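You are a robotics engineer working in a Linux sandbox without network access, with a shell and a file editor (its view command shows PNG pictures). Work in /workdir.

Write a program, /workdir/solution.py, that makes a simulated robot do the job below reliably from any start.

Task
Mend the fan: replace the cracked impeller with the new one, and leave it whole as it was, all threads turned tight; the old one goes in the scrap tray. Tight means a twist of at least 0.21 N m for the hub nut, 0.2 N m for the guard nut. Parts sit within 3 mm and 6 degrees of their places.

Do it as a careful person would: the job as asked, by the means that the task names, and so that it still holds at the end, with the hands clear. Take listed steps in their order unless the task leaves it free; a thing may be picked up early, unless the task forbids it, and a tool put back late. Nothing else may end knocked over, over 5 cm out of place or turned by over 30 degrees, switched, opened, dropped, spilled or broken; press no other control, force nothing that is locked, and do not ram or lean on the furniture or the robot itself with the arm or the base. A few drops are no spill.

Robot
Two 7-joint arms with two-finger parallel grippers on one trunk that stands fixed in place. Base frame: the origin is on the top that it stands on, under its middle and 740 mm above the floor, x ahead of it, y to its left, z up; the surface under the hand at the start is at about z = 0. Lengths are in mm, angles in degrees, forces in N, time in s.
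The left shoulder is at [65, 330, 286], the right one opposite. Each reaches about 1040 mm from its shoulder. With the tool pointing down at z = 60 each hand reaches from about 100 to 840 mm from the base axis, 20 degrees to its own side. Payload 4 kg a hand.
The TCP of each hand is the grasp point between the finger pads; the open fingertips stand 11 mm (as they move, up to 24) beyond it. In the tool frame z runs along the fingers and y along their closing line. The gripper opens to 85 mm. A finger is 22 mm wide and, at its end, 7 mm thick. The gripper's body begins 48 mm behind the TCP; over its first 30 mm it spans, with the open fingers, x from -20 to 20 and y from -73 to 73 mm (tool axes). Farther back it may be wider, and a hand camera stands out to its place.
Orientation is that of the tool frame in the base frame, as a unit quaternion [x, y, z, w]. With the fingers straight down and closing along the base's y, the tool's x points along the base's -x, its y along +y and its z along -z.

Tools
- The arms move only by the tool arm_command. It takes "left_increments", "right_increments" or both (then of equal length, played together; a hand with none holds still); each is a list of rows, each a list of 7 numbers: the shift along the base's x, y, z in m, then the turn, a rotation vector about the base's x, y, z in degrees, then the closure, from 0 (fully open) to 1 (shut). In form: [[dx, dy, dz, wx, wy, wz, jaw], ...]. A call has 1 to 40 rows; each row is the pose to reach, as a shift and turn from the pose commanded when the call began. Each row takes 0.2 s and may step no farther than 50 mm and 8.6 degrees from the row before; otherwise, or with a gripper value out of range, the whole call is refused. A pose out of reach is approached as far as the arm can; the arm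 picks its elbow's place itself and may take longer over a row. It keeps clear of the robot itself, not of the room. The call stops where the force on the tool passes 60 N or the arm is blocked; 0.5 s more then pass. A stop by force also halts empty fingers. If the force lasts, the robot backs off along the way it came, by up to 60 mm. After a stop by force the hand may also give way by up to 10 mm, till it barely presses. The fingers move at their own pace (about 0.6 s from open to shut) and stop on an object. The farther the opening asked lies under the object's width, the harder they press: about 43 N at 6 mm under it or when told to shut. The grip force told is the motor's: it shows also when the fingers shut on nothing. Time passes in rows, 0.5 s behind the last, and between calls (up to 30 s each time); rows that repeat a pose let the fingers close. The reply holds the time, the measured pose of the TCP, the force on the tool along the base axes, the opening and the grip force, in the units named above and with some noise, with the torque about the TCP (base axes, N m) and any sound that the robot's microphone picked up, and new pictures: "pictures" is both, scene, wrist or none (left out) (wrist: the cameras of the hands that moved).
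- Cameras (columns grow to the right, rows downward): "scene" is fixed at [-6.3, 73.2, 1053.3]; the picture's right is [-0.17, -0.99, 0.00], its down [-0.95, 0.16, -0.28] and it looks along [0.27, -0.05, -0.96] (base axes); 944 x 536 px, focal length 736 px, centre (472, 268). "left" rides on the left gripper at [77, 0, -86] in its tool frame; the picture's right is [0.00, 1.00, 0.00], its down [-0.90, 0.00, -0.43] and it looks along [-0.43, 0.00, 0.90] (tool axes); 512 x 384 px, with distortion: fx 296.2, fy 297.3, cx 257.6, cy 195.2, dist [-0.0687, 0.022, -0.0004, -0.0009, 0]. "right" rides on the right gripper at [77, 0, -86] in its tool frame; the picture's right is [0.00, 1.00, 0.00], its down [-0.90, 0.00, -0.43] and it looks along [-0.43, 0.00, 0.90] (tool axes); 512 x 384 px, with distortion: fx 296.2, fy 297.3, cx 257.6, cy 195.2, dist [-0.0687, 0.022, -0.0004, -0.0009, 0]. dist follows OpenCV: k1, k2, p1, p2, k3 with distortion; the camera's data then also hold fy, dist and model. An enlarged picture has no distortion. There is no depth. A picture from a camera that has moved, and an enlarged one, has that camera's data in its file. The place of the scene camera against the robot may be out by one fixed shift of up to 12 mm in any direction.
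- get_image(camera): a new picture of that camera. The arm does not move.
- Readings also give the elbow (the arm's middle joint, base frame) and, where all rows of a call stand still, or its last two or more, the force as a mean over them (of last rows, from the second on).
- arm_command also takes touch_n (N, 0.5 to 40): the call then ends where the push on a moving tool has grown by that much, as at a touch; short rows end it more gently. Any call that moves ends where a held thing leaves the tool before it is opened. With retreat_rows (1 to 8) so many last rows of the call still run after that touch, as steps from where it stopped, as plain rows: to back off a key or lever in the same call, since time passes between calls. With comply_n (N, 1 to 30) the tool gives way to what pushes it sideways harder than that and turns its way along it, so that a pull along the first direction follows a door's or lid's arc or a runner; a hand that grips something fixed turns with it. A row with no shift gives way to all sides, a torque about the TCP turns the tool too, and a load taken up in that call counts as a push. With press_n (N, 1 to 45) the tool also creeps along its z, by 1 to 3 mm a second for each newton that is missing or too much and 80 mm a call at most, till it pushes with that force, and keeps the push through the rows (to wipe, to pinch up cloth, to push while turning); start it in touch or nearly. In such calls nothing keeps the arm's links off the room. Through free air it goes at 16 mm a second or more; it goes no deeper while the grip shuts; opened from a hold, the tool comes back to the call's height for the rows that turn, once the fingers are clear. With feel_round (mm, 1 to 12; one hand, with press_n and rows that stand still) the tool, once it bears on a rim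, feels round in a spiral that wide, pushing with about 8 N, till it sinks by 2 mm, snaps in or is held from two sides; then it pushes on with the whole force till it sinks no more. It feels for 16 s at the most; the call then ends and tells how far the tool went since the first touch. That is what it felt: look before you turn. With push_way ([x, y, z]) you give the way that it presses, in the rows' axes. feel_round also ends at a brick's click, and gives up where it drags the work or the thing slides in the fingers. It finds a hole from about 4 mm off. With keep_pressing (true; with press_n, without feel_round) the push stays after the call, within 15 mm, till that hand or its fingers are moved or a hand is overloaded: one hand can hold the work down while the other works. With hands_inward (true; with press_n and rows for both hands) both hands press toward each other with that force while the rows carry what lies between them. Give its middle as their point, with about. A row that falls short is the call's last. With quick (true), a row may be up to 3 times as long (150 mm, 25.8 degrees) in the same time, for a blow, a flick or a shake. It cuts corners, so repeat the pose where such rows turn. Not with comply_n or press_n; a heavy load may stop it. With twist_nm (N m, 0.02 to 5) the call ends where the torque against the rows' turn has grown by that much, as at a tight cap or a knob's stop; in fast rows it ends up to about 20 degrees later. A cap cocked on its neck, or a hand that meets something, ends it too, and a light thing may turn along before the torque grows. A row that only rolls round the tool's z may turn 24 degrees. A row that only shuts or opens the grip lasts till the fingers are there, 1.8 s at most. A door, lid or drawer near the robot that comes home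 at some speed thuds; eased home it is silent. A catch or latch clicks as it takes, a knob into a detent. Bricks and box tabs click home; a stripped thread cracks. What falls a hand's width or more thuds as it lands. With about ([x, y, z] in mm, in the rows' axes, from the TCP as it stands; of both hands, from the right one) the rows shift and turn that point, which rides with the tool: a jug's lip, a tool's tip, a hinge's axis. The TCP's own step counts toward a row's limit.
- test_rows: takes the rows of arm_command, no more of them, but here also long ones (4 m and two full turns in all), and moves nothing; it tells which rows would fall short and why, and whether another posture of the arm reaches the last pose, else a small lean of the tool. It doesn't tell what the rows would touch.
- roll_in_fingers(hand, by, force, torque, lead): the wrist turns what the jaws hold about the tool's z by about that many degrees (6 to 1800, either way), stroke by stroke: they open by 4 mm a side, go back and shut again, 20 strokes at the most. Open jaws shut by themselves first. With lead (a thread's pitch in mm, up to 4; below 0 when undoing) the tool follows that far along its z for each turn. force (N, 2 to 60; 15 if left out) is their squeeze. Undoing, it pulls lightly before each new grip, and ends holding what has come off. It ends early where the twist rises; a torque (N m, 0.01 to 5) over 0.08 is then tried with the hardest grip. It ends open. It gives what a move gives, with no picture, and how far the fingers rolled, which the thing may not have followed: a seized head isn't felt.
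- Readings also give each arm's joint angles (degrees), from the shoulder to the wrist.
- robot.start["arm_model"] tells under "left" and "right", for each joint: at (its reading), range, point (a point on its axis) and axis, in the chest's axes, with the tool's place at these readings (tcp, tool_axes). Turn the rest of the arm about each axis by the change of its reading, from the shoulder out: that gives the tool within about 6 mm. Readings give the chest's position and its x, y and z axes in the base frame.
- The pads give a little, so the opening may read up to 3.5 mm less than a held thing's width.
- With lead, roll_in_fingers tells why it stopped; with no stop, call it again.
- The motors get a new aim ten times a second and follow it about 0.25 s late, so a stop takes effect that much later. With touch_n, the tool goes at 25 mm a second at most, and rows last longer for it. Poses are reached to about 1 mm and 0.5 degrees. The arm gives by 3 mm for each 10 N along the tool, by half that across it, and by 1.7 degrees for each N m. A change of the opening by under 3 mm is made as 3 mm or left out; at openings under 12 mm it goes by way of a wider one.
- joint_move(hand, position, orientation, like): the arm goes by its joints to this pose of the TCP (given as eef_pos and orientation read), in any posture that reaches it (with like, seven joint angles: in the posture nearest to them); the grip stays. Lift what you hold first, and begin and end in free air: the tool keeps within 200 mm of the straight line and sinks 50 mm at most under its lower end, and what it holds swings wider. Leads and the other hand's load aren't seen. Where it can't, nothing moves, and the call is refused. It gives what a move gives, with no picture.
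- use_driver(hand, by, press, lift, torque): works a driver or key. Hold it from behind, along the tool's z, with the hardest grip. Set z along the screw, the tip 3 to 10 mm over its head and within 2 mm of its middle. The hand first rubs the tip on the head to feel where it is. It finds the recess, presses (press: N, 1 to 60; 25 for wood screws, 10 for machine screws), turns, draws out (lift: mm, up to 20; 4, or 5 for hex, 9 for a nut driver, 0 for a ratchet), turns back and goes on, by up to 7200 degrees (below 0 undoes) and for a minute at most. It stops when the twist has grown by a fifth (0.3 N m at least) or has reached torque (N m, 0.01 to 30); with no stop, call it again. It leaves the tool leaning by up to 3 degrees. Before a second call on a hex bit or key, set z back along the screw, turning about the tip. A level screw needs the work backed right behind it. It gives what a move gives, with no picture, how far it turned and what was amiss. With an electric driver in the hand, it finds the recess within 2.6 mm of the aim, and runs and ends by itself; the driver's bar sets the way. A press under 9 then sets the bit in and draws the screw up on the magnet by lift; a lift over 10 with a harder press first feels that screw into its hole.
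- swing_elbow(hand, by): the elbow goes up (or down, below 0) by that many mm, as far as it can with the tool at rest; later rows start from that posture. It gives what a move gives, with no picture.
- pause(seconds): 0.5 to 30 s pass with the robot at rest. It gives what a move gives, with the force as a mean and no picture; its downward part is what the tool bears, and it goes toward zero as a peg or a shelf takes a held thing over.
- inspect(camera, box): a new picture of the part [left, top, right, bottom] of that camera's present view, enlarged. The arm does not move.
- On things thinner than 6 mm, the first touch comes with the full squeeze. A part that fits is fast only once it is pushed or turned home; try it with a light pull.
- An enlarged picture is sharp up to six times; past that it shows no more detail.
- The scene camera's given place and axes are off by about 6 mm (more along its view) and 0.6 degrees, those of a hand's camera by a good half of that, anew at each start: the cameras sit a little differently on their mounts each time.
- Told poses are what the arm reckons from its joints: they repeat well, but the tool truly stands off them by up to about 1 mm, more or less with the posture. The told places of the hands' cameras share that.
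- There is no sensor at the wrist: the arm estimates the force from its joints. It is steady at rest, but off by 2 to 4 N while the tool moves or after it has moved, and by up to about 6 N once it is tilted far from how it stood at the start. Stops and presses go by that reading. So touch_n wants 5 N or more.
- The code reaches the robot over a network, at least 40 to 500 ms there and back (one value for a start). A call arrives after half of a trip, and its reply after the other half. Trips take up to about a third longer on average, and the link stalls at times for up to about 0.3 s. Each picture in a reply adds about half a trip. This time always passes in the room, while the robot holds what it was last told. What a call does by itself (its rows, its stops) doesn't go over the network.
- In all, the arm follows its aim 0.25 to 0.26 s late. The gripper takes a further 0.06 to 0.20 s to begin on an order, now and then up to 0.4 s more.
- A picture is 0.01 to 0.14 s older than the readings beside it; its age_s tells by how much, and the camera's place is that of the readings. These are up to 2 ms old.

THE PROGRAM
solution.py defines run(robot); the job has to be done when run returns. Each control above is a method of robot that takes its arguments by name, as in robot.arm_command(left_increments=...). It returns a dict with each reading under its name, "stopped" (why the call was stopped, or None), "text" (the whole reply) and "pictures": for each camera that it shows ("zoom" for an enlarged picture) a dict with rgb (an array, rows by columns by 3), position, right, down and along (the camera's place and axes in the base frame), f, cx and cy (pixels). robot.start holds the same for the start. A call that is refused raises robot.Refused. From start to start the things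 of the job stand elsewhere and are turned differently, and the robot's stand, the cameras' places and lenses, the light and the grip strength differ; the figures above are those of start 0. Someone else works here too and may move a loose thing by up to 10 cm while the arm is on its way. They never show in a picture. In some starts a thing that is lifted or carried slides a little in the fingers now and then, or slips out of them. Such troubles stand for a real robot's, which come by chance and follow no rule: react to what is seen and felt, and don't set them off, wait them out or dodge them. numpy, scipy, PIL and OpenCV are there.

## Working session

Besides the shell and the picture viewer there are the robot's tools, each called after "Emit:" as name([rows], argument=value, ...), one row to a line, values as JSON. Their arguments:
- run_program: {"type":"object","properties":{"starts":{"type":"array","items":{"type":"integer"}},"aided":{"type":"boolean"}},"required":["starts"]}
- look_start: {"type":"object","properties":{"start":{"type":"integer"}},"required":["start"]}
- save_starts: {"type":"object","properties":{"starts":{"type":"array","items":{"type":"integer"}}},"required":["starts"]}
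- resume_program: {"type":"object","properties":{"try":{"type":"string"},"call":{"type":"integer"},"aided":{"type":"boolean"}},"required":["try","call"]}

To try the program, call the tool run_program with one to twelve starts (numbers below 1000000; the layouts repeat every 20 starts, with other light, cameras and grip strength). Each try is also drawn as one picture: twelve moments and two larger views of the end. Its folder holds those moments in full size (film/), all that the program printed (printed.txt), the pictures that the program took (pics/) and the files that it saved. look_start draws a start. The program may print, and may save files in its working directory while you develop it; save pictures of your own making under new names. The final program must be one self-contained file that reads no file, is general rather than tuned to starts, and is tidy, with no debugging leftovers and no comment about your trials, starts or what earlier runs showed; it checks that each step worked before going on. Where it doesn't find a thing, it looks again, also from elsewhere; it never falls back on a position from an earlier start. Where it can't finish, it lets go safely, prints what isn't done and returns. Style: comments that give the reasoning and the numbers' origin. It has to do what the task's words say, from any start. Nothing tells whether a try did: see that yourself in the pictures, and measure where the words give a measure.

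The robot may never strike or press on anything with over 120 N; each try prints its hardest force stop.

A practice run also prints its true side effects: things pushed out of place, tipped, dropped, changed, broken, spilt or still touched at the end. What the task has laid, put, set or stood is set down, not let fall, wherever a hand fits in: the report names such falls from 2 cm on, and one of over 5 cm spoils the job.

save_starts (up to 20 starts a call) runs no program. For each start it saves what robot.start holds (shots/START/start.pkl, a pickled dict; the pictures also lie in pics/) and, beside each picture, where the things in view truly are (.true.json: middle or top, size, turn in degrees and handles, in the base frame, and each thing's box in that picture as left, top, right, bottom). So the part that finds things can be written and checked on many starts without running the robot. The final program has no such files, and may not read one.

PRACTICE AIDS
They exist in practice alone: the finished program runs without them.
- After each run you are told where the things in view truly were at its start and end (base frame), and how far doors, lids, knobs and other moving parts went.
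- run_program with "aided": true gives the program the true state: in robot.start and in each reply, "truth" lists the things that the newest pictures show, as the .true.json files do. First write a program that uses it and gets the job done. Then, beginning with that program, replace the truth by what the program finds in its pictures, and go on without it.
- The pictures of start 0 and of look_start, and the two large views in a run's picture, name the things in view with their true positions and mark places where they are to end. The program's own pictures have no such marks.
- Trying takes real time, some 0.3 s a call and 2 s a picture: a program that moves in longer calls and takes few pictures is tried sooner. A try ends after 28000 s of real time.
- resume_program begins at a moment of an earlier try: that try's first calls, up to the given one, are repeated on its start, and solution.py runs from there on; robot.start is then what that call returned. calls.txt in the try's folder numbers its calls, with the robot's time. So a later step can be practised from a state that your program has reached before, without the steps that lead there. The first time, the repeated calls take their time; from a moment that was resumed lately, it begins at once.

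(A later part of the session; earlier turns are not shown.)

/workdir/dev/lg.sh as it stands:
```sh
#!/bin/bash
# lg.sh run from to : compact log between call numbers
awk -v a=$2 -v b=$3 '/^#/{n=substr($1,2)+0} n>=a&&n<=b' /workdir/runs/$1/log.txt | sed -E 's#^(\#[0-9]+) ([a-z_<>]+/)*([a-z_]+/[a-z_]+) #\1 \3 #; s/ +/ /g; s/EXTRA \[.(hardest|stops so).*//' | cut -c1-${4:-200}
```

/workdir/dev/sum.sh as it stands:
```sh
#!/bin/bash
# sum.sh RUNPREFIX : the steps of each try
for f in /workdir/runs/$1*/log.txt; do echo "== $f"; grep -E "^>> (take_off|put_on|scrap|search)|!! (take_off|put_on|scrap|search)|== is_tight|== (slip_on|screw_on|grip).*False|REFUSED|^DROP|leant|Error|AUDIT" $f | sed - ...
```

```bash
cd /workdir && dev/lg.sh 021_start61 335 432 215 | grep -v "inspect" | tail -130
```

```text
REFUSED joint_move it found no way there; nothing moved
#348 swing/glide t663.6 p[167.0 298.0 410.2] e[0.07 25.64 -111.72] F[-1.6 0.0 0.2] Tz -0.12 w85.1 g0.0 q[84 27 1 57 6 70 -15] 
>> look_down [, [247.67 147.31 12. ], 68.53]
#350 look_down/swing t666.0 p[235.5 116.1 409.8] e[0.0 25.61 -111.32] F[-2.7 1.2 0.0] Tz -0.19 w85.1 g0.0 q[69 4 0 88 0 61 0] 
>> look_down [, [429.19 226.37 12. ], 68.53]
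#352 look_down/swing t668.3 p[416.7 194.9 409.4] e[-0.01 25.29 -111.64] F[-2.4 -0.7 1.6] Tz -0.23 w85.1 g0.0 q[52 27 0 57 -7 71 16] 
 == fit_pose [v334, [v345, v347, v349, v351, v353], K28, [298.9 277.6 12. ]] -> [0.99, [301.87 268.78 7. ], [-0.13 0.08 0.99]]
 == locate [, cracked impeller<ASTRAY [296.5 106.1 139. ]>, v334, [298.9 277.6 12. ]] -> [0.99, [301.87 268.78 7. ], [-0.13 0.08 0.99]]
>> pick_up [, cracked impeller<FOUND [301.9 268.8 7. ][-0.13 0.08 0.99]>]
>> take_off [, cracked impeller<FOUND [301.9 268.8 7. ][-0.13 0.08 0.99]>]
>> grip [, cracked impeller<FOUND [301.9 268.8 7. ][-0.13 0.08 0.99]>]
 == choose_grip [cracked impeller<FOUND [301.9 268.8 7. ][-0.13 0.08 0.99]>, , , None] -> [[298.83 270.54 49.11], -32.00, 0.00, 37.50, 8.69]
>> travel [, [298.83 270.54 169.11], -32.00, 0.00]
 == route [, [416.46 195.09 410. ], [298.83 270.54 169.11], 158.25] -> [357.65 232.81]
#354 travel/glide t672.6 p[299.3 271.0 169.6] e[0.0 0.0 -32.05] F[-1.8 -0.4 -0.7] Tz 0.16 w85.1 g0.0 q[63 54 -12 46 10 79 74] 
#355 grip/set_opening t673.8 p[298.6 271.0 169.1] e[0.0 0.0 -32.05] F[-0.7 0.3 -0.6] Tz 0.06 w51.2 g0.0 q[63 54 -12 46 10 79 74] 
#356 lower/move t677.9 p[298.7 270.2 103.6] e[-0.11 -0.03 -32.05] F[-1.6 -0.5 0.8] Tz 0.05 w51.2 g0.0 q[63 57 -12 52 11 71 73] 
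#358 settle/move t678.9 p[298.8 270.4 104.1] e[0.0 0.0 -32.05] F[-1.6 -0.1 0.2] Tz 0.04 w51.2 g0.0 q[63 57 -12 52 11 71 73] 
#359 lower/move t682.7 p[299.0 271.3 52.0] e[-0.11 -0.03 -32.05] F[-0.9 0.4 3.1] Tz 0.04 w51.2 g0.4 q[63 60 -12 55 12 65 73] STOP stopped in row 16 (right hand): the force on the tool changed by as much as was asked
#360 lower/move t683.5 p[298.9 271.1 51.9] e[0.33 0.09 -32.05] F[-0.5 0.8 5.3] Tz 0.08 w51.5 g0.4 q[63 60 -12 56 12 64 73] 
#361 lower/move t684.3 p[298.8 269.7 51.7] e[0.22 0.06 -32.05] F[-1.0 0.2 5.0] Tz 0.09 w51.5 g0.3 q[63 60 -12 56 12 64 73] 
#362 grip/move t685.3 p[298.7 269.8 52.5] e[0.11 0.03 -32.05] F[-0.5 0.5 1.6] Tz 0.05 w51.2 g0.0 q[63 60 -12 56 12 64 73] 
#363 shut_on/set_opening t687.0 p[299.0 270.3 54.5] e[0.33 0.1 -32.16] F[-0.6 -0.1 4.3] Tz 0.05 w37.2 g44.4 q[63 60 -12 56 12 64 73] 
 == grip [, cracked impeller<FOUND [301.9 268.8 7. ][-0.13 0.08 0.99]>] -> True
>> lay_aside []
>> bring_down [, [ 264.89 -519.79 0. ], -322.82]
>> travel [, [ 268.06 -517.39 87.44], -322.82, 8.69]
 == route [, [298.83 270.54 53.4 ], [ 268.06 -517.39 87.44], 133.03] -> [ 344.89 -359.79]
#364 lift/move t688.8 p[298.5 269.7 197.6] e[0.22 0.06 -32.16] F[-1.1 -0.9 -0.2] Tz 0.03 w37.2 g44.0 q[63 52 -14 44 11 83 74] 
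#365 travel/glide t693.5 p[323.9 -72.7 198.1] e[0.37 3.71 -132.81] F[-1.1 1.5 -0.4] Tz -0.03 w37.2 g44.0 q[50 13 8 113 -2 49 5] 
#366 travel/glide t698.1 p[320.5 -409.8 198.1] e[0.51 7.55 89.14] F[-0.6 -0.2 -1.4] Tz 0.11 w37.2 g44.1 q[27 3 38 127 7 49 -84] 
#367 travel/glide t700.3 p[268.0 -518.4 198.3] e[0.28 9.1 37.22] F[0.6 1.3 -1.6] Tz 0.16 w37.2 g44.8 q[16 9 57 123 1 53 -103] 
#368 travel/move t701.9 p[267.6 -518.1 87.4] e[0.11 8.56 37.42] F[-0.8 -0.7 0.7] Tz 0.07 w37.2 g44.4 q[0 26 43 133 -18 30 -85] 
#369 lower/move t704.9 p[267.7 -517.8 48.6] e[0.15 8.66 37.43] F[1.0 0.7 0.8] Tz 0.14 w37.2 g43.7 q[-6 31 35 135 -25 22 -79] STOP stopped in row 12 (right hand): the force on the tool changed by as much as was asked
#370 lower/move t705.7 p[268.4 -517.8 48.6] e[-0.08 8.85 36.83] F[-2.5 -0.7 8.1] Tz 0.15 w37.2 g44.2 q[-6 32 36 135 -26 22 -80] 
#371 lower/move t706.5 p[268.4 -518.0 48.7] e[0.12 8.67 36.95] F[-1.0 0.1 1.7] Tz 0.18 w37.2 g44.2 q[-6 31 35 135 -26 22 -80] 
 == bring_down [, [ 264.89 -519.79 0. ], -322.82] -> 1.16
>> let_go [, State.LAID, [ 264.89 -519.79 0. ]]
#372 let_go/set_opening t707.5 p[268.4 -518.0 48.7] e[0.12 8.67 36.95] F[-0.5 0.2 1.1] Tz 0.18 w52.1 g0.0 q[-6 31 35 135 -26 22 -80] 
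#373 let_go/move t708.7 p[267.8 -517.5 103.2] e[0.07 8.56 36.84] F[0.7 -1.4 -1.6] Tz 0.16 w52.1 g0.0 q[3 23 47 132 -16 33 -87] 
>> scrap []
>> find_tray []
>> look_down [, [261.89 262.21 0. ]]
#374 lift/move t709.9 p[268.4 -517.3 169.9] e[0.08 8.56 36.95] F[0.9 0.2 -0.6] Tz 0.01 w52.1 g0.1 q[14 13 57 127 -4 47 -98] 
#375 rise/move t712.5 p[268.0 -517.6 410.3] e[-0.03 8.59 36.94] F[-0.4 -0.8 -0.9] Tz 0.13 w52.1 g0.0 q[26 -7 52 92 13 96 -116] 
#376 look_down/set_opening t713.7 p[268.0 -517.7 410.2] e[0.08 8.56 36.95] F[-0.4 -0.3 -0.5] Tz 0.14 w85.1 g0.0 q[26 -7 52 92 13 96 -116] 
#377 look_down/swing t720.3 p[250.4 230.1 410.4] e[0.21 25.28 -108.8] F[-1.6 -0.3 -0.3] Tz -0.2 w85.1 g0.1 q[68 20 -3 68 2 66 -1] 
#378 get_image {'camera': 'right'}
 TRUE cracked impeller (263.0, -517.0, 14.0) 139.0 180
 == look_down [, [261.89 262.21 0. ]] -> v378
 == spot_tray [v378, [261.89 262.21 4. ], 200] -> [0.93, [261.89 262.21 4. ], 84]
>> grip [, cracked impeller<LAID [ 265.2 -520.3 0. ]>, [261.89 262.21 49. ]]
 == choose_grip [cracked impeller<LAID [ 265.2 -520.3 0. ]>, , , [261.89 262.21 49. ]] -> [[ 265.18 -520.3 40.75], -222.86, 0.00, 37.50, 0.00]
>> travel [, [ 265.18 -520.3 95.75], -222.86, 0.00]
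#379 travel/swing t726.5 p[265.3 -520.5 410.4] e[0.02 0.26 137.29] F[-0.6 0.6 -0.4] Tz -0.07 w85.1 g0.0 q[-40 -4 2 92 0 92 0] 
 == route [, [ 265.18 -520.3 410. ], [ 265.18 -520.3 95.75], 120.00] -> [ 265.18 -520.3 ]
#380 travel/glide t728.9 p[264.2 -519.6 95.5] e[0.04 -0.11 137.44] F[-1.4 -0.5 2.2] Tz -0.01 w85.1 g0.1 q[-42 18 0 134 0 27 1] 
#381 grip/set_opening t730.1 p[264.7 -520.2 95.7] e[0.0 0.0 137.44] F[-2.3 -0.2 2.7] Tz 0.06 w52.1 g0.1 q[-42 18 0 134 0 27 1] 
>> sight [, cracked impeller<LAID [ 265.2 -520.3 0. ]>, 15, v382]
 == find_round [v382, K28, [ 265.18 -520.3 28. ], 15] -> [Fit([ 264.83 -517.94 28. ] t-0.00 s1.001 sh0.65)]
 == sight [, cracked impeller<LAID [ 264.8 -517.9 0. ]>, 15, v382] -> True
#383 get_image {'camera': 'right'}
 == blade_turn [v383, [ 264.83 -517.94 0. ]] -> 64.00
#384 settle/move t731.6 p[265.1 -517.6 65.3] e[0.0 0.0 136.93] F[-1.0 -0.4 1.7] Tz -0.01 w52.1 g0.1 q[-42 23 0 136 -1 20 0] 
#385 settle/move t732.4 p[265.2 -517.8 65.8] e[-0.04 0.11 136.93] F[-0.8 -0.4 1.4] Tz 0.01 w52.1 g0.0 q[-42 23 0 136 -1 20 0] 
#386 lower/move t734.6 p[264.6 -518.9 46.1] e[0.11 0.04 136.82] F[-0.4 -1.1 3.7] Tz 0.0 w52.4 g0.6 q[-42 27 1 137 -1 15 0] STOP stopped in row 7 (right hand): the force on the tool changed by as much as was asked; t
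#387 lower/move t735.5 p[265.7 -518.3 45.5] e[0.43 0.17 137.29] F[-1.3 -2.0 4.4] Tz 0.0 w52.4 g1.8 q[-41 27 1 137 0 15 0] 
#388 lower/move t736.2 p[265.6 -517.7 45.5] e[0.43 0.17 137.44] F[-1.4 -0.3 3.6] Tz 0.04 w52.4 g1.0 q[-41 27 1 137 0 15 0] 
#389 shut_on/set_opening t737.4 p[268.6 -520.2 52.0] e[0.3 0.49 137.55] F[0.4 -0.1 0.3] Tz 0.14 w0.0 g36.0 q[-41 26 1 136 0 16 0] STOP stopped in row 1 (right hand): the force on the tool passed its limit at 93 N (t
#390 grip/set_opening t738.8 p[268.5 -519.8 51.3] e[0.3 0.49 137.55] F[-2.1 -0.2 2.2] Tz -0.03 w51.5 g0.1 q[-41 26 1 136 0 16 0] 
 == grip [, cracked impeller<ASTRAY [ 264.8 -517.9 0. ]>, [261.89 262.21 49. ]] -> False
>> search [, cracked impeller<ASTRAY [ 264.8 -517.9 0. ]>]
>> likely_places [, cracked impeller<ASTRAY [ 264.8 -517.9 0. ]>, [ 264.83 -517.94 0. ], None]
>> look_down [, [ 264.83 -517.94 0. ], None]
#391 lift/move t740.7 p[268.0 -519.9 169.5] e[-0.26 0.02 137.08] F[-1.2 -0.6 -0.9] Tz 0.02 w51.5 g0.0 q[-41 8 1 127 0 44 0] 
#392 rise/move t743.5 p[268.5 -519.4 409.9] e[-0.26 0.02 136.93] F[-0.8 0.6 -0.2] Tz -0.02 w51.5 g0.0 q[-39 -4 3 91 0 92 0] 
#393 look_down/set_opening t744.7 p[268.5 -519.4 409.7] e[-0.26 0.02 136.93] F[-0.7 0.6 -0.2] Tz -0.01 w85.1 g0.0 q[-39 -4 3 92 0 92 0] 
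#394 look_down/swing t746.9 p[387.2 -499.7 410.4] e[0.0 25.54 137.55] F[-2.2 -1.8 1.0] Tz 0.23 w85.1 g0.0 q[-19 -9 0 101 10 64 -25] 
#395 get_image {'camera': 'right'}
 TRUE cracked impeller (253.0, -534.0, 14.0) 138.0 180
 == look_down [, [ 264.83 -517.94 0. ], None] -> v395
 == likely_places [, cracked impeller<ASTRAY [ 264.8 -517.9 0. ]>, [ 264.83 -517.94 0. ], None] -> [v395, [[ 250.49 -535.26 12. ], [ 345.46 -441.41 12. ], [ 487.06 -440.21 12. ]]]
>> locate [, cracked impeller<ASTRAY [ 264.8 -517.9 0. ]>, v395, [ 250.49 -535.26 12. ]]
>> look_down [, [ 250.49 -535.26 12. ], -47.15]
#405 look_down/swing t762.5 p[389.6 -500.0 410.1] e[-0.13 25.56 132.57] F[-1.7 -0.2 1.2] Tz 0.1 w85.1 g0.1 q[-20 -8 -2 101 13 65 -32] 
>> look_down [, [ 345.7 -637.9 12. ], -47.15]
#407 look_down/swing t763.5 p[383.5 -499.9 409.4] e[-0.13 25.56 132.57] F[-0.6 -0.1 1.1] Tz 0.12 w85.1 g0.0 q[-20 -9 -2 101 12 65 -32] 
>> look_down [, [ 353.13 -440.05 12. ], -47.15]
#409 look_down/swing t765.3 p[397.4 -435.6 409.8] e[-0.1 25.57 132.68] F[-1.9 0.4 -0.9] Tz 0.04 w85.1 g0.1 q[-2 -9 0 101 18 70 -48] 
>> look_down [, [ 155.28 -432.62 12. ], -47.15]
#411 look_down/swing t767.0 p[387.4 -500.2 410.2] e[-0.24 25.52 132.55] F[0.9 0.6 2.2] Tz -0.05 w85.1 g0.0 q[-16 -9 0 101 13 66 -33] 
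>> look_down [, [ 147.85 -630.47 12. ], -47.15]
#413 look_down/swing t768.0 p[387.5 -499.7 410.2] e[-0.13 25.56 132.57] F[0.9 0.8 2.4] Tz -0.06 w85.1 g0.1 q[-16 -9 0 101 13 66 -33] 
 == fit_pose [v395, [v406, v408, v410, v412, v414], K28, [ 250.49 -535.26 12. ]] -> [0.98, [ 257.22 -534.34 6.08], [ 0.01 -0.03 1. ]]
 == locate [, cracked impeller<ASTRAY [ 264.8 -517.9 0. ]>, v395, [ 250.49 -535.26 12. ]] -> [0.98, [ 257.22 -534.34 6.08], [ 0.01 -0.03 1. ]]
>> scrap []
>> find_tray []
>> look_down [, [261.89 262.21 0. ]]
#415 look_down/swing t773.6 p[251.0 230.6 410.2] e[0.13 25.52 -108.58] F[-2.9 -1.2 0.9] Tz -0.19 w85.1 g0.0 q[69 20 -2 68 1 66 0] 
#416 get_image {'camera': 'right'}
 == look_down [, [261.89 262.21 0. ]] -> v416
 == spot_tray [v416, [261.89 262.21 4. ], 200] -> [0.93, [258.89 262.21 4. ], 84]
>> grip [, cracked impeller<LAID [ 257.3 -534.7 0. ]>, [258.89 262.21 49. ]]
 == choose_grip [cracked impeller<LAID [ 257.3 -534.7 0. ]>, , , [258.89 262.21 49. ]] -> [[ 257.34 -534.72 40.75], -206.07, 0.00, 37.50, 0.00]
>> travel [, [ 257.34 -534.72 95.75], -206.07, 0.00]
#417 travel/swing t780.0 p[257.8 -535.0 410.5] e[-0.03 0.11 153.87] F[-1.7 0.2 1.1] Tz 0.03 w85.1 g0.0 q[-39 -4 6 91 0 92 19] 
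 == route [, [ 257.34 -534.72 410. ], [ 257.34 -534.72 95.75], 120.00] -> [ 257.34 -534.72]
#418 travel/glide t782.4 p[257.3 -534.7 94.8] e[0.03 -0.11 153.87] F[0.5 -0.1 0.7] Tz 0.04 w85.1 g0.0 q[-45 19 1 133 -1 27 21] 
#419 grip/set_opening t783.6 p[257.1 -534.5 96.0] e[0.0 0.0 153.87] F[0.4 1.1 -0.8] Tz -0.01 w51.2 g0.0 q[-45 19 1 133 -1 27 21] 
>> sight [, cracked impeller<LAID [ 257.3 -534.7 0. ]>, 15, v420]
 == find_round [v420, K28, [ 257.34 -534.72 28. ], 15] -> [Fit([ 254.97 -535.49 28. ] t-0.00 s0.998 sh0.63)]
 == sight [, cracked impeller<LAID [ 255. -535.5 0. ]>, 15, v420] -> True
#421 get_image {'camera': 'right'}
 == blade_turn [v421, [ 254.97 -535.49 0. ]] -> 63.00
#422 settle/move t784.9 p[255.0 -535.9 65.3] e[0.03 -0.11 153.87] F[-1.1 -0.8 0.6] Tz 0.09 w51.2 g0.1 q[-45 24 1 135 -1 20 22] 
#423 settle/move t785.7 p[255.2 -535.8 65.6] e[0.0 0.0 153.87] F[-1.3 -0.7 0.8] Tz 0.09 w51.2 g0.1 q[-45 24 1 135 -1 20 22] 
#424 lower/move t787.7 p[255.1 -535.4 40.8] e[0.03 -0.11 153.87] F[-0.2 -0.6 2.2] Tz 0.08 w51.2 g0.1 q[-46 28 0 136 -1 14 22] 
#425 shut_on/set_opening t788.9 p[255.1 -535.3 40.6] e[0.0 0.0 153.87] F[0.0 -0.7 2.1] Tz 0.07 w0.0 g35.9 q[-46 28 0 136 -1 14 22] 
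#426 grip/set_opening t790.1 p[255.1 -535.2 40.6] e[0.0 0.0 153.87] F[0.1 -0.6 2.1] Tz 0.08 w51.5 g0.0 q[-46 28 0 136 -1 14 22] 
 == grip [, cracked impeller<ASTRAY [ 255. -535.5 0. ]>, [258.89 262.21 49. ]] -> False
>> search [, cracked impeller<ASTRAY [ 255. -535.5 0. ]>]
>> likely_places [, cracked impeller<ASTRAY [ 255. -535.5 0. ]>, [ 254.97 -535.49 0. ], None]
>> look_down [, [ 254.97 -535.49 0. ], None]
#427 lift/move t792.1 p[255.0 -535.3 170.6] e[0.0 0.0 153.87] F[-0.6 0.2 -1.3] Tz -0.06 w51.5 g0.1 q[-44 8 2 126 0 45 21] 
#428 rise/move t794.7 p[254.4 -535.2 410.1] e[-0.03 0.11 153.87] F[-0.2 -1.1 -1.2] Tz 0.03 w51.5 g0.0 q[-42 -4 3 91 0 92 20] 
#429 look_down/set_opening t795.9 p[254.5 -535.2 409.7] e[0.0 0.0 153.87] F[0.0 -0.4 0.1] Tz 0.02 w85.1 g0.1 q[-42 -4 3 91 0 92 20] 
#430 look_down/swing t799.4 p[385.5 -499.8 409.8] e[0.06 25.56 133.4] F[-2.8 0.3 -0.7] Tz 0.21 w85.1 g0.1 q[-18 -9 -1 101 13 65 -32] 
#431 get_image {'camera': 'right'}
 TRUE cracked impeller (170.0, -514.0, 14.0) 138.0 180
 == look_down [, [ 254.97 -535.49 0. ], None] -> v431
```

```bash
cd /workdir && dev/lg.sh 021_start61 431 556 230 | grep -v "inspect" | grep -E "^#|likely|== locate" | cut -c1-210 | tail -70
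```

```text
#431 get_image {'camera': 'right'}
 == likely_places [, cracked impeller<ASTRAY [ 255. -535.5 0. ]>, [ 254.97 -535.49 0. ], None] -> [v431, [[ 164.49 -514.96 12. ], [ 344.98 -439.78 12. ], [ 486.58 -439.78 12. ]]]
#441 look_down/swing t815.5 p[361.3 -500.0 409.8] e[-0.03 25.42 119.3] F[0.8 0.6 0.8] Tz -0.04 w85.1 g0.1 q[-15 -9 -2 101 19 71 -50] 
#443 look_down/swing t816.5 p[366.8 -499.8 409.8] e[-0.0 25.43 119.4] F[-1.6 0.2 0.6] Tz 0.16 w85.1 g0.1 q[-15 -9 -2 101 19 71 -50] 
#445 look_down/swing t818.0 p[371.8 -458.4 409.9] e[0.1 25.49 119.43] F[-0.2 -0.2 0.8] Tz 0.07 w85.1 g0.1 q[-3 -9 0 101 22 74 -60] 
#447 look_down/swing t819.2 p[368.3 -433.2 409.9] e[-0.06 25.53 119.39] F[-0.2 -0.8 1.4] Tz 0.07 w85.1 g0.1 q[2 -9 0 101 23 76 -66] 
#449 look_down/swing t820.9 p[369.3 -499.2 409.9] e[-0.0 25.43 119.4] F[-1.0 1.5 -1.3] Tz 0.1 w85.1 g0.1 q[-12 -8 0 101 19 71 -51] 
 == locate [, cracked impeller<ASTRAY [ 255. -535.5 0. ]>, v431, [ 164.49 -514.96 12. ]] -> [0.73, [ 176.45 -513.22 8.4 ], [-0.01 -0.06 1. ]]
#451 look_down/swing t825.3 p[416.2 -466.5 409.5] e[0.09 25.51 158.99] F[-2.6 -0.7 0.6] Tz -0.05 w85.1 g0.2 q[-19 -9 1 101 0 62 0] 
#453 look_down/swing t826.4 p[444.4 -477.2 410.0] e[0.11 25.4 158.99] F[-2.2 0.2 0.5] Tz -0.04 w85.1 g0.2 q[-19 -4 1 97 0 61 0] 
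#455 look_down/swing t829.6 p[413.8 -290.7 409.8] e[0.24 25.54 159.14] F[-2.7 -0.6 -0.2] Tz 0.08 w85.1 g0.1 q[18 -9 -1 101 17 69 -44] 
#457 look_down/swing t832.8 p[416.5 -466.0 410.0] e[-0.13 25.36 158.94] F[-2.9 1.3 0.2] Tz -0.02 w85.1 g0.0 q[-19 -8 1 101 0 62 0] 
#459 look_down/swing t834.3 p[396.4 -500.0 409.7] e[-0.16 25.36 158.82] F[-1.2 1.6 -1.1] Tz -0.06 w85.1 g0.0 q[-29 -9 1 101 -4 63 10] 
 == locate [, cracked impeller<ASTRAY [ 255. -535.5 0. ]>, v431, [ 344.98 -439.78 12. ]] -> [0.57, [ 349.52 -460.93 40.72], [0.21 0.61 0.76]]
#461 look_down/swing t837.0 p[454.0 -430.8 410.2] e[0.16 25.4 165.55] F[-2.6 -0.7 0.6] Tz 0.09 w85.1 g0.1 q[-15 -5 0 98 0 61 0] 
#463 look_down/swing t838.9 p[585.1 -465.7 409.8] e[0.18 25.29 165.56] F[-2.5 0.4 -1.2] Tz -0.01 w85.1 g0.0 q[-14 13 0 77 0 63 0] 
#465 look_down/swing t841.4 p[489.0 -294.9 410.4] e[-0.01 25.52 165.38] F[-0.7 0.5 -0.9] Tz 0.0 w85.1 g0.1 q[3 0 -8 93 12 64 -30] 
#467 look_down/swing t843.8 p[424.6 -423.6 410.0] e[0.0 25.63 165.5] F[-1.6 1.1 1.0] Tz -0.12 w85.1 g0.0 q[-12 -9 1 101 0 62 0] 
#469 look_down/swing t845.7 p[419.1 -500.0 410.5] e[0.02 25.5 165.52] F[-2.8 1.7 0.4] Tz -0.24 w85.1 g0.1 q[-28 -6 2 99 -7 62 18] 
 == locate [, cracked impeller<ASTRAY [ 255. -535.5 0. ]>, v431, [ 486.58 -439.78 12. ]] -> [0.80, [ 485.22 -440.88 -1.77], [0.01 0. 1. ]]
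>> likely_places [, cracked impeller<ASTRAY [ 255. -535.5 0. ]>, [324.89 -19.79 0. ], None]
#471 look_down/swing t851.0 p[309.0 -37.9 410.4] e[0.14 25.48 -130.67] F[-1.3 -0.3 0.8] Tz -0.15 w85.1 g0.1 q[47 -8 -1 100 0 62 0] 
#472 get_image {'camera': 'right'}
 == likely_places [, cracked impeller<ASTRAY [ 255. -535.5 0. ]>, [324.89 -19.79 0. ], None] -> [v472, [[ 488.63 -447.28 12. ], [ 345.83 -239.68 12. ], [ 500.63 -334.48 12. ]]]
#482 look_down/swing t870.4 p[456.1 -438.0 410.1] e[-0.16 25.39 164.65] F[-1.2 -0.4 1.4] Tz 0.03 w85.1 g0.1 q[-13 -5 1 97 0 61 0] 
#484 look_down/swing t872.2 p[585.2 -475.0 409.6] e[-0.14 25.28 164.65] F[-3.8 0.6 2.4] Tz 0.03 w85.1 g0.1 q[-13 13 2 77 -1 63 1] 
#486 look_down/swing t874.7 p[493.3 -302.2 409.7] e[0.22 25.55 164.85] F[-1.6 -1.3 0.4] Tz 0.11 w85.1 g0.0 q[5 0 -6 93 12 64 -30] 
#488 look_down/swing t877.2 p[426.8 -430.1 410.3] e[0.08 25.67 164.8] F[-1.7 1.8 0.5] Tz -0.3 w85.1 g0.0 q[-14 -9 0 101 0 62 0] 
#490 look_down/swing t879.0 p[419.3 -500.6 409.8] e[-0.25 25.15 164.63] F[-2.5 2.6 -0.4] Tz -0.27 w85.1 g0.1 q[-28 -6 2 98 -7 63 17] 
 == locate [, cracked impeller<ASTRAY [ 255. -535.5 0. ]>, v472, [ 488.63 -447.28 12. ]] -> [0.79, [ 484.55 -440.98 -0.48], [0.04 0. 1. ]]
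#492 look_down/swing t883.0 p[418.7 -216.0 410.1] e[0.09 25.36 -162.29] F[-2.4 -1.1 -0.6] Tz -0.04 w85.1 g0.1 q[16 -9 0 101 0 62 0] 
#494 look_down/swing t884.2 p[446.7 -207.7 409.4] e[-0.05 25.27 -162.32] F[-4.5 0.8 0.5] Tz -0.26 w85.1 g0.0 q[16 -5 0 98 0 62 0] 
#496 look_down/swing t887.4 p[313.6 -73.5 410.3] e[-0.27 25.16 -162.74] F[-1.6 -0.1 0.9] Tz -0.12 w85.1 g0.1 q[55 -8 -3 100 16 69 -44] 
#498 look_down/swing t890.6 p[418.5 -215.8 410.4] e[-0.0 25.37 -162.2] F[-1.4 0.7 0.1] Tz -0.19 w85.1 g0.1 q[17 -9 0 101 0 62 0] 
#500 look_down/swing t893.9 p[414.4 -393.8 409.9] e[0.07 25.25 -162.29] F[-0.3 1.9 0.8] Tz -0.21 w85.1 g0.0 q[-23 -8 1 100 -17 69 45] 
 == locate [, cracked impeller<ASTRAY [ 255. -535.5 0. ]>, v472, [ 345.83 -239.68 12. ]] -> [0.45, [ 349.1 -239.12 -1.37], [-0.01 0.03 1. ]]
#502 look_down/swing t898.2 p[467.6 -333.7 409.6] e[-0.14 25.18 179.38] F[-3.2 -0.3 0.6] Tz -0.11 w85.1 g0.0 q[-3 -5 -2 97 0 62 0] 
#504 look_down/swing t900.1 p[585.4 -335.0 410.1] e[-0.14 25.4 179.38] F[-3.8 -0.1 1.0] Tz -0.08 w85.1 g0.1 q[-2 10 -2 80 0 62 0] 
#506 look_down/swing t902.5 p[468.3 -193.7 409.9] e[0.23 25.54 179.46] F[-0.4 -1.3 0.9] Tz -0.04 w85.1 g0.1 q[14 0 -12 93 12 64 -30] 
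#508 look_down/swing t905.0 p[436.3 -333.0 410.5] e[0.14 25.54 179.56] F[-2.3 2.5 -0.7] Tz -0.24 w85.1 g0.1 q[0 -9 0 101 0 62 0] 
#510 look_down/swing t907.6 p[465.5 -474.1 409.7] e[-0.11 25.41 179.51] F[-2.0 2.0 0.5] Tz -0.17 w85.1 g0.1 q[-21 -1 6 94 -12 64 30] 
 == locate [, cracked impeller<ASTRAY [ 255. -535.5 0. ]>, v472, [ 500.63 -334.48 12. ]] -> [0.13, [ 492.61 -318.96 18.71], [-0.02 0.31 0.95]]
>> likely_places [, cracked impeller<ASTRAY [ 255. -535.5 0. ]>, [ 127.69 -662.77 0. ], -135]
#512 look_down/swing t917.1 p[269.3 -500.1 410.2] e[0.13 25.44 44.85] F[1.8 -1.5 0.2] Tz -0.08 w85.1 g0.0 q[-15 0 -1 93 21 99 -119] 
#513 get_image {'camera': 'right'}
 == likely_places [, cracked impeller<ASTRAY [ 255. -535.5 0. ]>, [ 127.69 -662.77 0. ], -135] -> [v513, [[ 169.55 -515.11 12. ], [ 335.23 -447.5 62. ], [ 488.55 -438.63 12. ]]]
#523 look_down/swing t936.9 p[369.4 -499.9 410.3] e[-0.28 25.56 120.29] F[-2.6 0.4 0.2] Tz 0.12 w85.1 g0.1 q[-10 -9 2 101 19 70 -50] 
#525 look_down/swing t937.9 p[366.4 -499.9 410.1] e[-0.31 25.54 120.18] F[0.2 1.7 0.2] Tz -0.13 w85.1 g0.1 q[-10 -9 2 101 19 70 -50] 
#527 look_down/swing t939.4 p[375.4 -455.0 410.5] e[-0.31 25.54 120.18] F[-0.9 -2.3 2.1] Tz 0.1 w85.1 g0.0 q[-3 -9 0 101 21 74 -60] 
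#529 look_down/swing t940.5 p[376.8 -442.1 410.4] e[-0.31 25.54 120.18] F[-1.2 -0.9 0.6] Tz -0.05 w85.1 g0.2 q[-2 -9 -2 101 22 75 -62] 
#531 look_down/swing t942.1 p[369.1 -500.1 409.9] e[-0.23 25.4 120.72] F[-1.1 2.1 0.8] Tz -0.02 w85.1 g0.0 q[-12 -9 0 101 18 70 -49] 
 == locate [, cracked impeller<ASTRAY [ 255. -535.5 0. ]>, v513, [ 169.55 -515.11 12. ]] -> [0.72, [ 172.01 -515.46 -1.48], [-0. -0.03 1. ]]
#533 look_down/swing t946.6 p[406.1 -477.3 409.9] e[-0.31 25.43 156.62] F[-2.5 -0.4 1.9] Tz 0.06 w85.1 g0.0 q[-22 -9 0 101 0 62 0] 
#535 look_down/swing t947.8 p[433.6 -489.2 409.9] e[-0.25 25.19 156.66] F[-3.1 -1.4 1.5] Tz 0.1 w85.1 g0.1 q[-22 -5 1 98 0 62 0] 
#537 look_down/swing t951.0 p[419.4 -299.8 410.0] e[0.33 25.66 156.99] F[-2.0 -1.6 0.7] Tz 0.01 w85.1 g0.1 q[17 -8 -1 100 18 69 -45] 
#539 look_down/swing t954.2 p[405.7 -476.2 410.2] e[0.14 25.26 156.86] F[-1.7 1.8 1.0] Tz -0.07 w85.1 g0.0 q[-21 -9 0 101 0 62 0] 
#541 look_down/swing t955.6 p[398.2 -500.6 410.1] e[0.14 25.26 156.86] F[-1.7 1.6 1.9] Tz -0.17 w85.1 g0.0 q[-27 -9 1 101 -2 62 6] 
 == locate [, cracked impeller<ASTRAY [ 255. -535.5 0. ]>, v513, [ 335.23 -447.5 62. ]] -> [0.55, [ 348.05 -440.3 1.28], [ 0.03 -0.02 1. ]]
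#543 look_down/swing t958.4 p[456.1 -429.9 410.0] e[-0.32 25.46 165.56] F[-2.9 -1.7 2.1] Tz 0.09 w85.1 g0.0 q[-14 -5 0 98 0 61 0] 
#545 look_down/swing t960.2 p[585.6 -464.6 409.7] e[0.06 25.39 165.65] F[-2.7 0.5 0.2] Tz -0.14 w85.1 g0.0 q[-13 13 1 78 0 63 0] 
#547 look_down/swing t962.7 p[490.2 -294.3 410.1] e[0.05 25.5 165.64] F[-2.5 0.6 0.3] Tz -0.01 w85.1 g0.1 q[4 0 -8 93 12 64 -30] 
#549 look_down/swing t965.2 p[426.9 -423.1 410.0] e[0.04 25.75 165.75] F[-1.7 -0.3 1.5] Tz -0.12 w85.1 g0.0 q[-10 -9 3 101 0 62 0] 
#551 look_down/swing t967.1 p[421.1 -500.2 409.7] e[-0.03 25.6 165.86] F[-1.5 1.3 0.2] Tz -0.11 w85.1 g0.0 q[-29 -6 1 98 -7 62 18] 
 == locate [, cracked impeller<ASTRAY [ 255. -535.5 0. ]>, v513, [ 488.55 -438.63 12. ]] -> [0.78, [ 483.12 -441.75 2.86], [0.07 0.03 1. ]]
>> likely_places [, cracked impeller<ASTRAY [ 255. -535.5 0. ]>, [ 127.69 -408.21 0. ], 135]
#553 look_down/swing t974.2 p[291.9 -492.6 402.4] e[-3.1 20.07 -96.31] F[-0.3 -1.6 1.8] Tz -0.12 w85.1 g0.0 q[-46 6 2 86 -13 103 132] STOP stopped (right hand): the arm was blocked (forearm on something outside
 !! likely_places Mishap the arm is blocked
>> likely_places [, cracked impeller<ASTRAY [ 255. -535.5 0. ]>, [ 254.97 -535.49 0. ], None]
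#554 look_down/swing t983.2 p[385.7 -500.1 410.4] e[0.02 25.15 133.55] F[-0.5 0.3 0.6] Tz -0.03 w85.1 g0.0 q[-18 -9 0 101 12 66 -31] EXTRA ['the right forearm leant on something, up to 8 N', 'hardest press of b
#555 get_image {'camera': 'right'}
```

View /workdir/runs/021_start61/film.png

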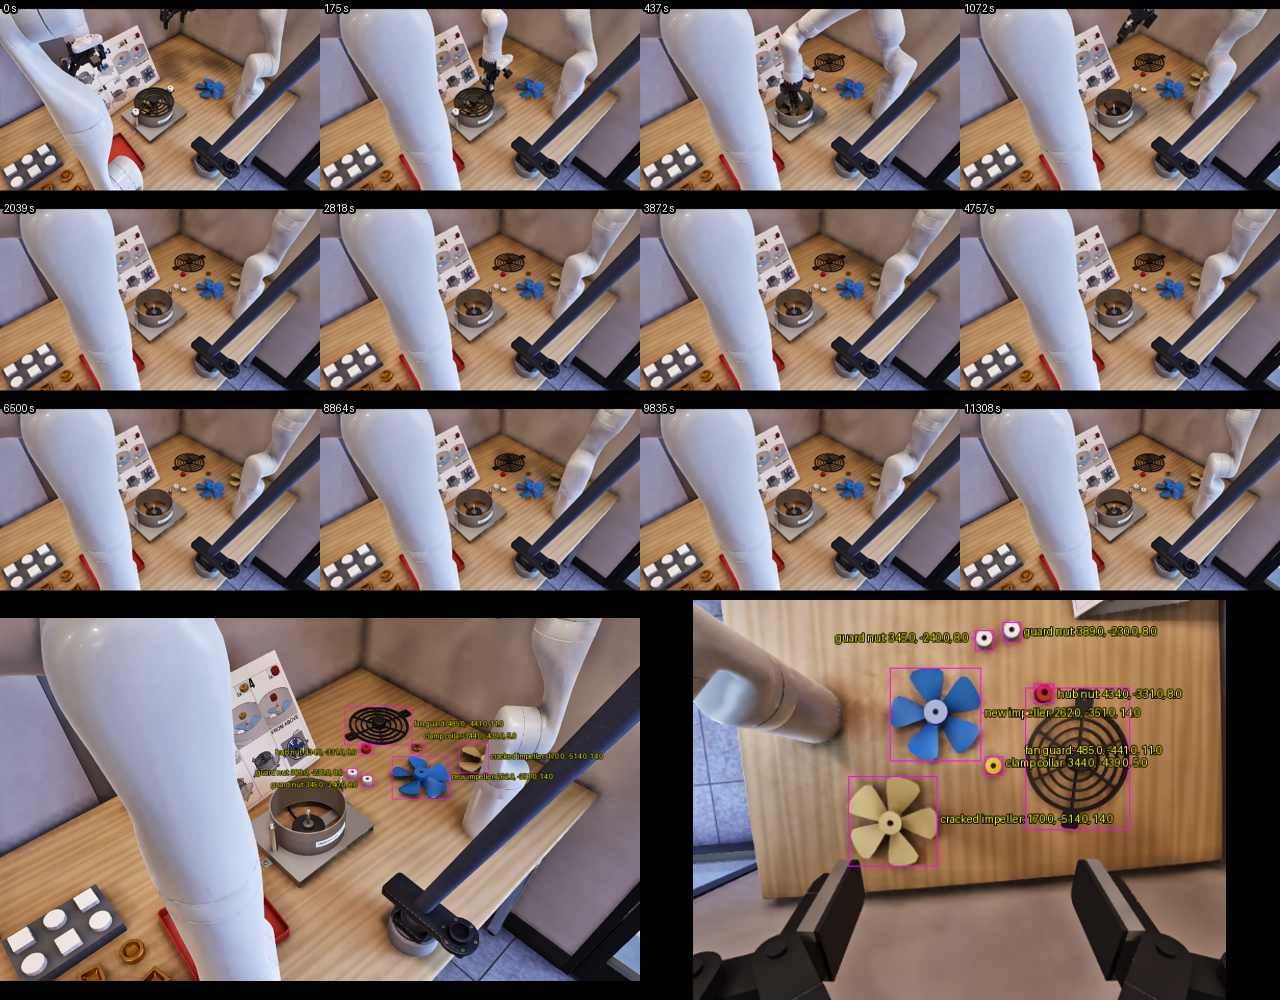

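```bash
cd /workdir && dev/sum.sh 021_start60 | tr '|' '\n' | head -40; cat runs/021_start60/printed.txt; grep -E "TRUE hub nut|== likely|== locate|>> search|>> likely" runs/021_start60/log.txt | sed -E 's/ +/ /g' | cut -c1-200 | tail -60
```

```text
== /workdir/runs/021_start60/log.txt
-guard nut
-guard nut
-guard
-hub nut
DROP 12 20
!Mishap a part has left the fingers
>> search [hub nut<ASTRAY [346 -87 140]>]
-collar
>> scrap []
+new impeller
+collar
DROP 5 13
!Mishap a part has left the fingers
>> search [collar<ASTRAY [ 357 -178 141]>]
+collar
grip=NO
>> take_off [collar<FOUND [ 347 -190 10 ][-0. -0. -1.]>]
>> search [collar<ASTRAY [ 619 -301 15][ 1. 0.05 -0. ]>]
>> take_off [collar<FOUND [ 619 -304 11][1. 0.07 0.06]>]
+collar
grip=NO
>> search [collar<ASTRAY [ 601 -320 0. ]>]
+collar
grip=NO
>> search [collar<ASTRAY [ 591 -319 0. ]>]
+collar
+hub nut
DROP 4 14
!Mishap a part has left the fingers
>> search [hub nut<ASTRAY [339 -34 140]>]
REFUSED joint_move it found no way there; nothing moved
REFUSED joint_move it found no way there; nothing moved
-collar
-new impeller
>> search [hub nut<BURIED [339 -34 140]>]
REFUSED joint_move it found no way there; nothing moved
REFUSED joint_move it found no way there; nothing moved
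REFUSED joint_move it found no way there; nothing moved
REFUSED joint_move it found no way there; nothing moved
The fan isn't mended: the hub nut isn't to be found.
The guard nut is off the fan.
The guard nut is off the fan.
The guard is off the fan.
The hub nut is not to be reached under the impeller.
The collar is off the fan.
The cracked impeller is in the scrap tray.
The new impeller is off the fan.
>> search [, collar<ASTRAY [ 357.6 -178.7 141.3]>]
>> likely_places [, collar<ASTRAY [ 357.6 -178.7 141.3]>, [ 357.61 -178.71 141.3 ], None]
 == likely_places [, collar<ASTRAY [ 357.6 -178.7 141.3]>, [ 357.61 -178.71 141.3 ], None] -> [v366, [[ 348.48 -190.07 12. ], [665.93 39.6 12. ], [ 306.27 -349.76 108. ]]]
 == locate [, collar<ASTRAY [ 357.6 -178.7 141.3]>, v366, [ 348.48 -190.07 12. ]] -> [0.99, [ 347.43 -190.67 -0.93], [0.08 0.05 1. ]]
>> search [, collar<ASTRAY [ 619.6 -301. 15.1][ 1. 0.05 -0. ]>]
>> likely_places [, collar<ASTRAY [ 619.6 -301. 15.1][ 1. 0.05 -0. ]>, [ 619.64 -301.03 15.07], None]
 == likely_places [, collar<ASTRAY [ 619.6 -301. 15.1][ 1. 0.05 -0. ]>, [ 619.64 -301.03 15.07], None] -> [v430, [[ 622.87 -302.83 12. ], [621.69 47.79 108. ], [ 704.71 -398.94 108. ]]]
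 == locate [, collar<ASTRAY [ 619.6 -301. 15.1][ 1. 0.05 -0. ]>, v430, [ 622.87 -302.83 12. ]] -> [0.92, [ 619.15 -304.35 11.07], [1. 0.07 0.06]]
>> search [, collar<ASTRAY [ 601.7 -320.4 0. ]>]
>> likely_places [, collar<ASTRAY [ 601.7 -320.4 0. ]>, [ 601.72 -320.39 0. ], None]
 == likely_places [, collar<ASTRAY [ 601.7 -320.4 0. ]>, [ 601.72 -320.39 0. ], None] -> [v489, [[ 591.43 -319.8 12. ], [620.26 46.56 108. ], [ 409.82 -442.33 62. ]]]
 == locate [, collar<ASTRAY [ 601.7 -320.4 0. ]>, v489, [ 591.43 -319.8 12. ]] -> [1.01, [ 592.2 -320.19 2.58], [-0.05 -0.01 1. ]]
>> search [, collar<ASTRAY [ 591.8 -319.8 0. ]>]
>> likely_places [, collar<ASTRAY [ 591.8 -319.8 0. ]>, [ 591.8 -319.83 0. ], None]
 == likely_places [, collar<ASTRAY [ 591.8 -319.8 0. ]>, [ 591.8 -319.83 0. ], None] -> [v521, [[624.38 44.33 108. ], [ 523.29 -265.4 12. ], [ 701.65 -406.83 108. ]]]
 == locate [, collar<ASTRAY [ 591.8 -319.8 0. ]>, v521, [624.38 44.33 108. ]] -> [0, [623.63 59.21 80.42], [1. 0. 0.08]]
 == locate [, collar<ASTRAY [ 591.8 -319.8 0. ]>, v521, [ 523.29 -265.4 12. ]] -> [1.00, [ 519.69 -262.28 1.14], [-0.02 0.05 1. ]]
>> search [, hub nut<ASTRAY [339.1 -34.7 140.7]>]
>> likely_places [, hub nut<ASTRAY [339.1 -34.7 140.7]>, [339.08 -34.68 140.7 ], None]
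 TRUE hub nut (726.0, -532.0, 14.0) -156.0 92
 == likely_places [, hub nut<ASTRAY [339.1 -34.7 140.7]>, [339.08 -34.68 140.7 ], None] -> [v589, [[ 706.8 -166.78 12. ], [188.54 264.18 62. ], [356.84 260.95 108. ]]]
 == locate [, hub nut<ASTRAY [339.1 -34.7 140.7]>, v589, [ 706.8 -166.78 12. ]] -> [0, [ 691.33 -163.25 29.44], [-0.99 0. -0.14]]
 == locate [, hub nut<ASTRAY [339.1 -34.7 140.7]>, v589, [188.54 264.18 62. ]] -> [0, [157.31 299.14 13.79], [ 0.98 -0.17 -0.06]]
 == locate [, hub nut<ASTRAY [339.1 -34.7 140.7]>, v589, [356.84 260.95 108. ]] -> [0.53, [348.6 308.83 49.66], [ 0.95 -0.31 0.03]]
>> likely_places [, hub nut<ASTRAY [339.1 -34.7 140.7]>, [324.68 79.45 0. ], None]
 == likely_places [, hub nut<ASTRAY [339.1 -34.7 140.7]>, [324.68 79.45 0. ], None] -> [v630, [[271.59 286.27 62. ], [269.06 355.11 62. ], [278.65 258.49 12. ]]]
 == locate [, hub nut<ASTRAY [339.1 -34.7 140.7]>, v630, [271.59 286.27 62. ]] -> [0.57, [273.17 304.02 20.05], [-0.87 0.49 0.08]]
 == locate [, hub nut<ASTRAY [339.1 -34.7 140.7]>, v630, [269.06 355.11 62. ]] -> [0.52, [256.58 384.83 10.3 ], [ 0.91 0.42 -0.04]]
 == locate [, hub nut<ASTRAY [339.1 -34.7 140.7]>, v630, [278.65 258.49 12. ]] -> [0.64, [275.76 250.2 10.12], [ 0.25 0.97 -0.04]]
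>> search [, hub nut<BURIED [339.1 -34.7 140.7]>]
>> likely_places [, hub nut<BURIED [339.1 -34.7 140.7]>, [339.08 -34.68 140.7 ], None]
 == likely_places [, hub nut<BURIED [339.1 -34.7 140.7]>, [339.08 -34.68 140.7 ], None] -> [v715, [[ 706.65 -166.32 12. ], [ 286. -397.47 12. ], [172.41 293.29 12. ]]]
 == locate [, hub nut<BURIED [339.1 -34.7 140.7]>, v715, [ 706.65 -166.32 12. ]] -> [0, [ 655.69 -152.4 63.47], [ 0.99 -0.01 0.15]]
 == locate [, hub nut<BURIED [339.1 -34.7 140.7]>, v715, [ 286. -397.47 12. ]] -> [0, [ 283.54 -404.04 13.28], [ 0.94 0.03 -0.33]]
 == locate [, hub nut<BURIED [339.1 -34.7 140.7]>, v715, [172.41 293.29 12. ]] -> [0.57, [170.76 284.28 28.59], [ 0.99 -0.16 0.01]]
>> likely_places [, hub nut<BURIED [339.1 -34.7 140.7]>, [324.68 79.45 0. ], None]
 == likely_places [, hub nut<BURIED [339.1 -34.7 140.7]>, [324.68 79.45 0. ], None] -> [v756, [[262.75 385.12 12. ], [355.93 319.19 62. ], [265.15 310.72 12. ]]]
 == locate [, hub nut<BURIED [339.1 -34.7 140.7]>, v756, [262.75 385.12 12. ]] -> [0.51, [270.18 390.67 14.21], [-0.91 -0.42 0.03]]
 == locate [, hub nut<BURIED [339.1 -34.7 140.7]>, v756, [355.93 319.19 62. ]] -> [0.59, [367.86 346.29 9.24], [-1. -0.02 0.03]]
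 == locate [, hub nut<BURIED [339.1 -34.7 140.7]>, v756, [265.15 310.72 12. ]] -> [0.53, [260.77 312.29 18.63], [ 0.87 -0.49 -0.05]]
>> likely_places [, hub nut<BURIED [339.1 -34.7 140.7]>, [ 211.8 -161.96 140.7 ], -135]
 == likely_places [, hub nut<BURIED [339.1 -34.7 140.7]>, [ 211.8 -161.96 140.7 ], -135] -> [v797, [[296.88 168.08 108. ], [ 136.53 -296.64 108. ], [ 281.74 -398.68 12. ]]]
 == locate [, hub nut<BURIED [339.1 -34.7 140.7]>, v797, [296.88 168.08 108. ]] -> [0, [290.42 170.26 103.72], [ 0.38 -0.9 0.22]]
 == locate [, hub nut<BURIED [339.1 -34.7 140.7]>, v797, [ 136.53 -296.64 108. ]] -> [0, [ 131.88 -320.71 39.56], [-0.85 0.09 0.51]]
 == locate [, hub nut<BURIED [339.1 -34.7 140.7]>, v797, [ 281.74 -398.68 12. ]] -> [0, [ 271.87 -396.34 18.27], [ 0.94 -0.05 -0.35]]
>> likely_places [, hub nut<BURIED [339.1 -34.7 140.7]>, [211.8 92.6 140.7], 135]
 == likely_places [, hub nut<BURIED [339.1 -34.7 140.7]>, [211.8 92.6 140.7], 135] -> [v838, [[264.66 383.03 12. ], [266. 311.52 12. ], [314.9 231.13 108. ]]]
 == locate [, hub nut<BURIED [339.1 -34.7 140.7]>, v838, [264.66 383.03 12. ]] -> [0.52, [258.11 376.96 23.53], [0.99 0.05 0.14]]
 == locate [, hub nut<BURIED [339.1 -34.7 140.7]>, v838, [266. 311.52 12. ]] -> [0.56, [255.38 309.49 10.58], [ 0.98 -0.18 0.03]]
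 == locate [, hub nut<BURIED [339.1 -34.7 140.7]>, v838, [314.9 231.13 108. ]] -> [0.51, [330.07 250.3 61.79], [-0.18 -0.98 -0.01]]
>> likely_places [, hub nut<BURIED [339.1 -34.7 140.7]>, [ 466.36 -161.96 140.7 ], -45]
 == likely_places [, hub nut<BURIED [339.1 -34.7 140.7]>, [ 466.36 -161.96 140.7 ], -45] -> [v879, [[ 674.65 -156.11 108. ], [ 631.77 -108.63 62. ], [ 186.93 -302.18 108. ]]]
 == locate [, hub nut<BURIED [339.1 -34.7 140.7]>, v879, [ 674.65 -156.11 108. ]] -> [0, [ 660.98 -152.26 124.73], [-0.99 0. -0.14]]
 == locate [, hub nut<BURIED [339.1 -34.7 140.7]>, v879, [ 631.77 -108.63 62. ]] -> [0, [ 618.41 -110.37 84.31], [ 1. -0.01 0.08]]
 == locate [, hub nut<BURIED [339.1 -34.7 140.7]>, v879, [ 186.93 -302.18 108. ]] -> [0, [ 159.46 -320.22 52.92], [-0.81 -0.21 0.55]]
>> likely_places [, hub nut<BURIED [339.1 -34.7 140.7]>, [466.36 92.6 140.7 ], 45]
 == likely_places [, hub nut<BURIED [339.1 -34.7 140.7]>, [466.36 92.6 140.7 ], 45] -> [v920, [[168.79 287.83 12. ], [320.68 299.86 62. ], [379.34 299.08 108. ]]]
 == locate [, hub nut<BURIED [339.1 -34.7 140.7]>, v920, [168.79 287.83 12. ]] -> [0.59, [170.54 283.77 17.5 ], [ 0.98 -0.17 -0.03]]
 == locate [, hub nut<BURIED [339.1 -34.7 140.7]>, v920, [320.68 299.86 62. ]] -> [0.59, [309.43 326.16 18.72], [-0.74 -0.67 0.11]]
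 == locate [, hub nut<BURIED [339.1 -34.7 140.7]>, v920, [379.34 299.08 108. ]] -> [0.58, [353.82 330.1 40.72], [ 0.98 -0.19 0.03]]
```

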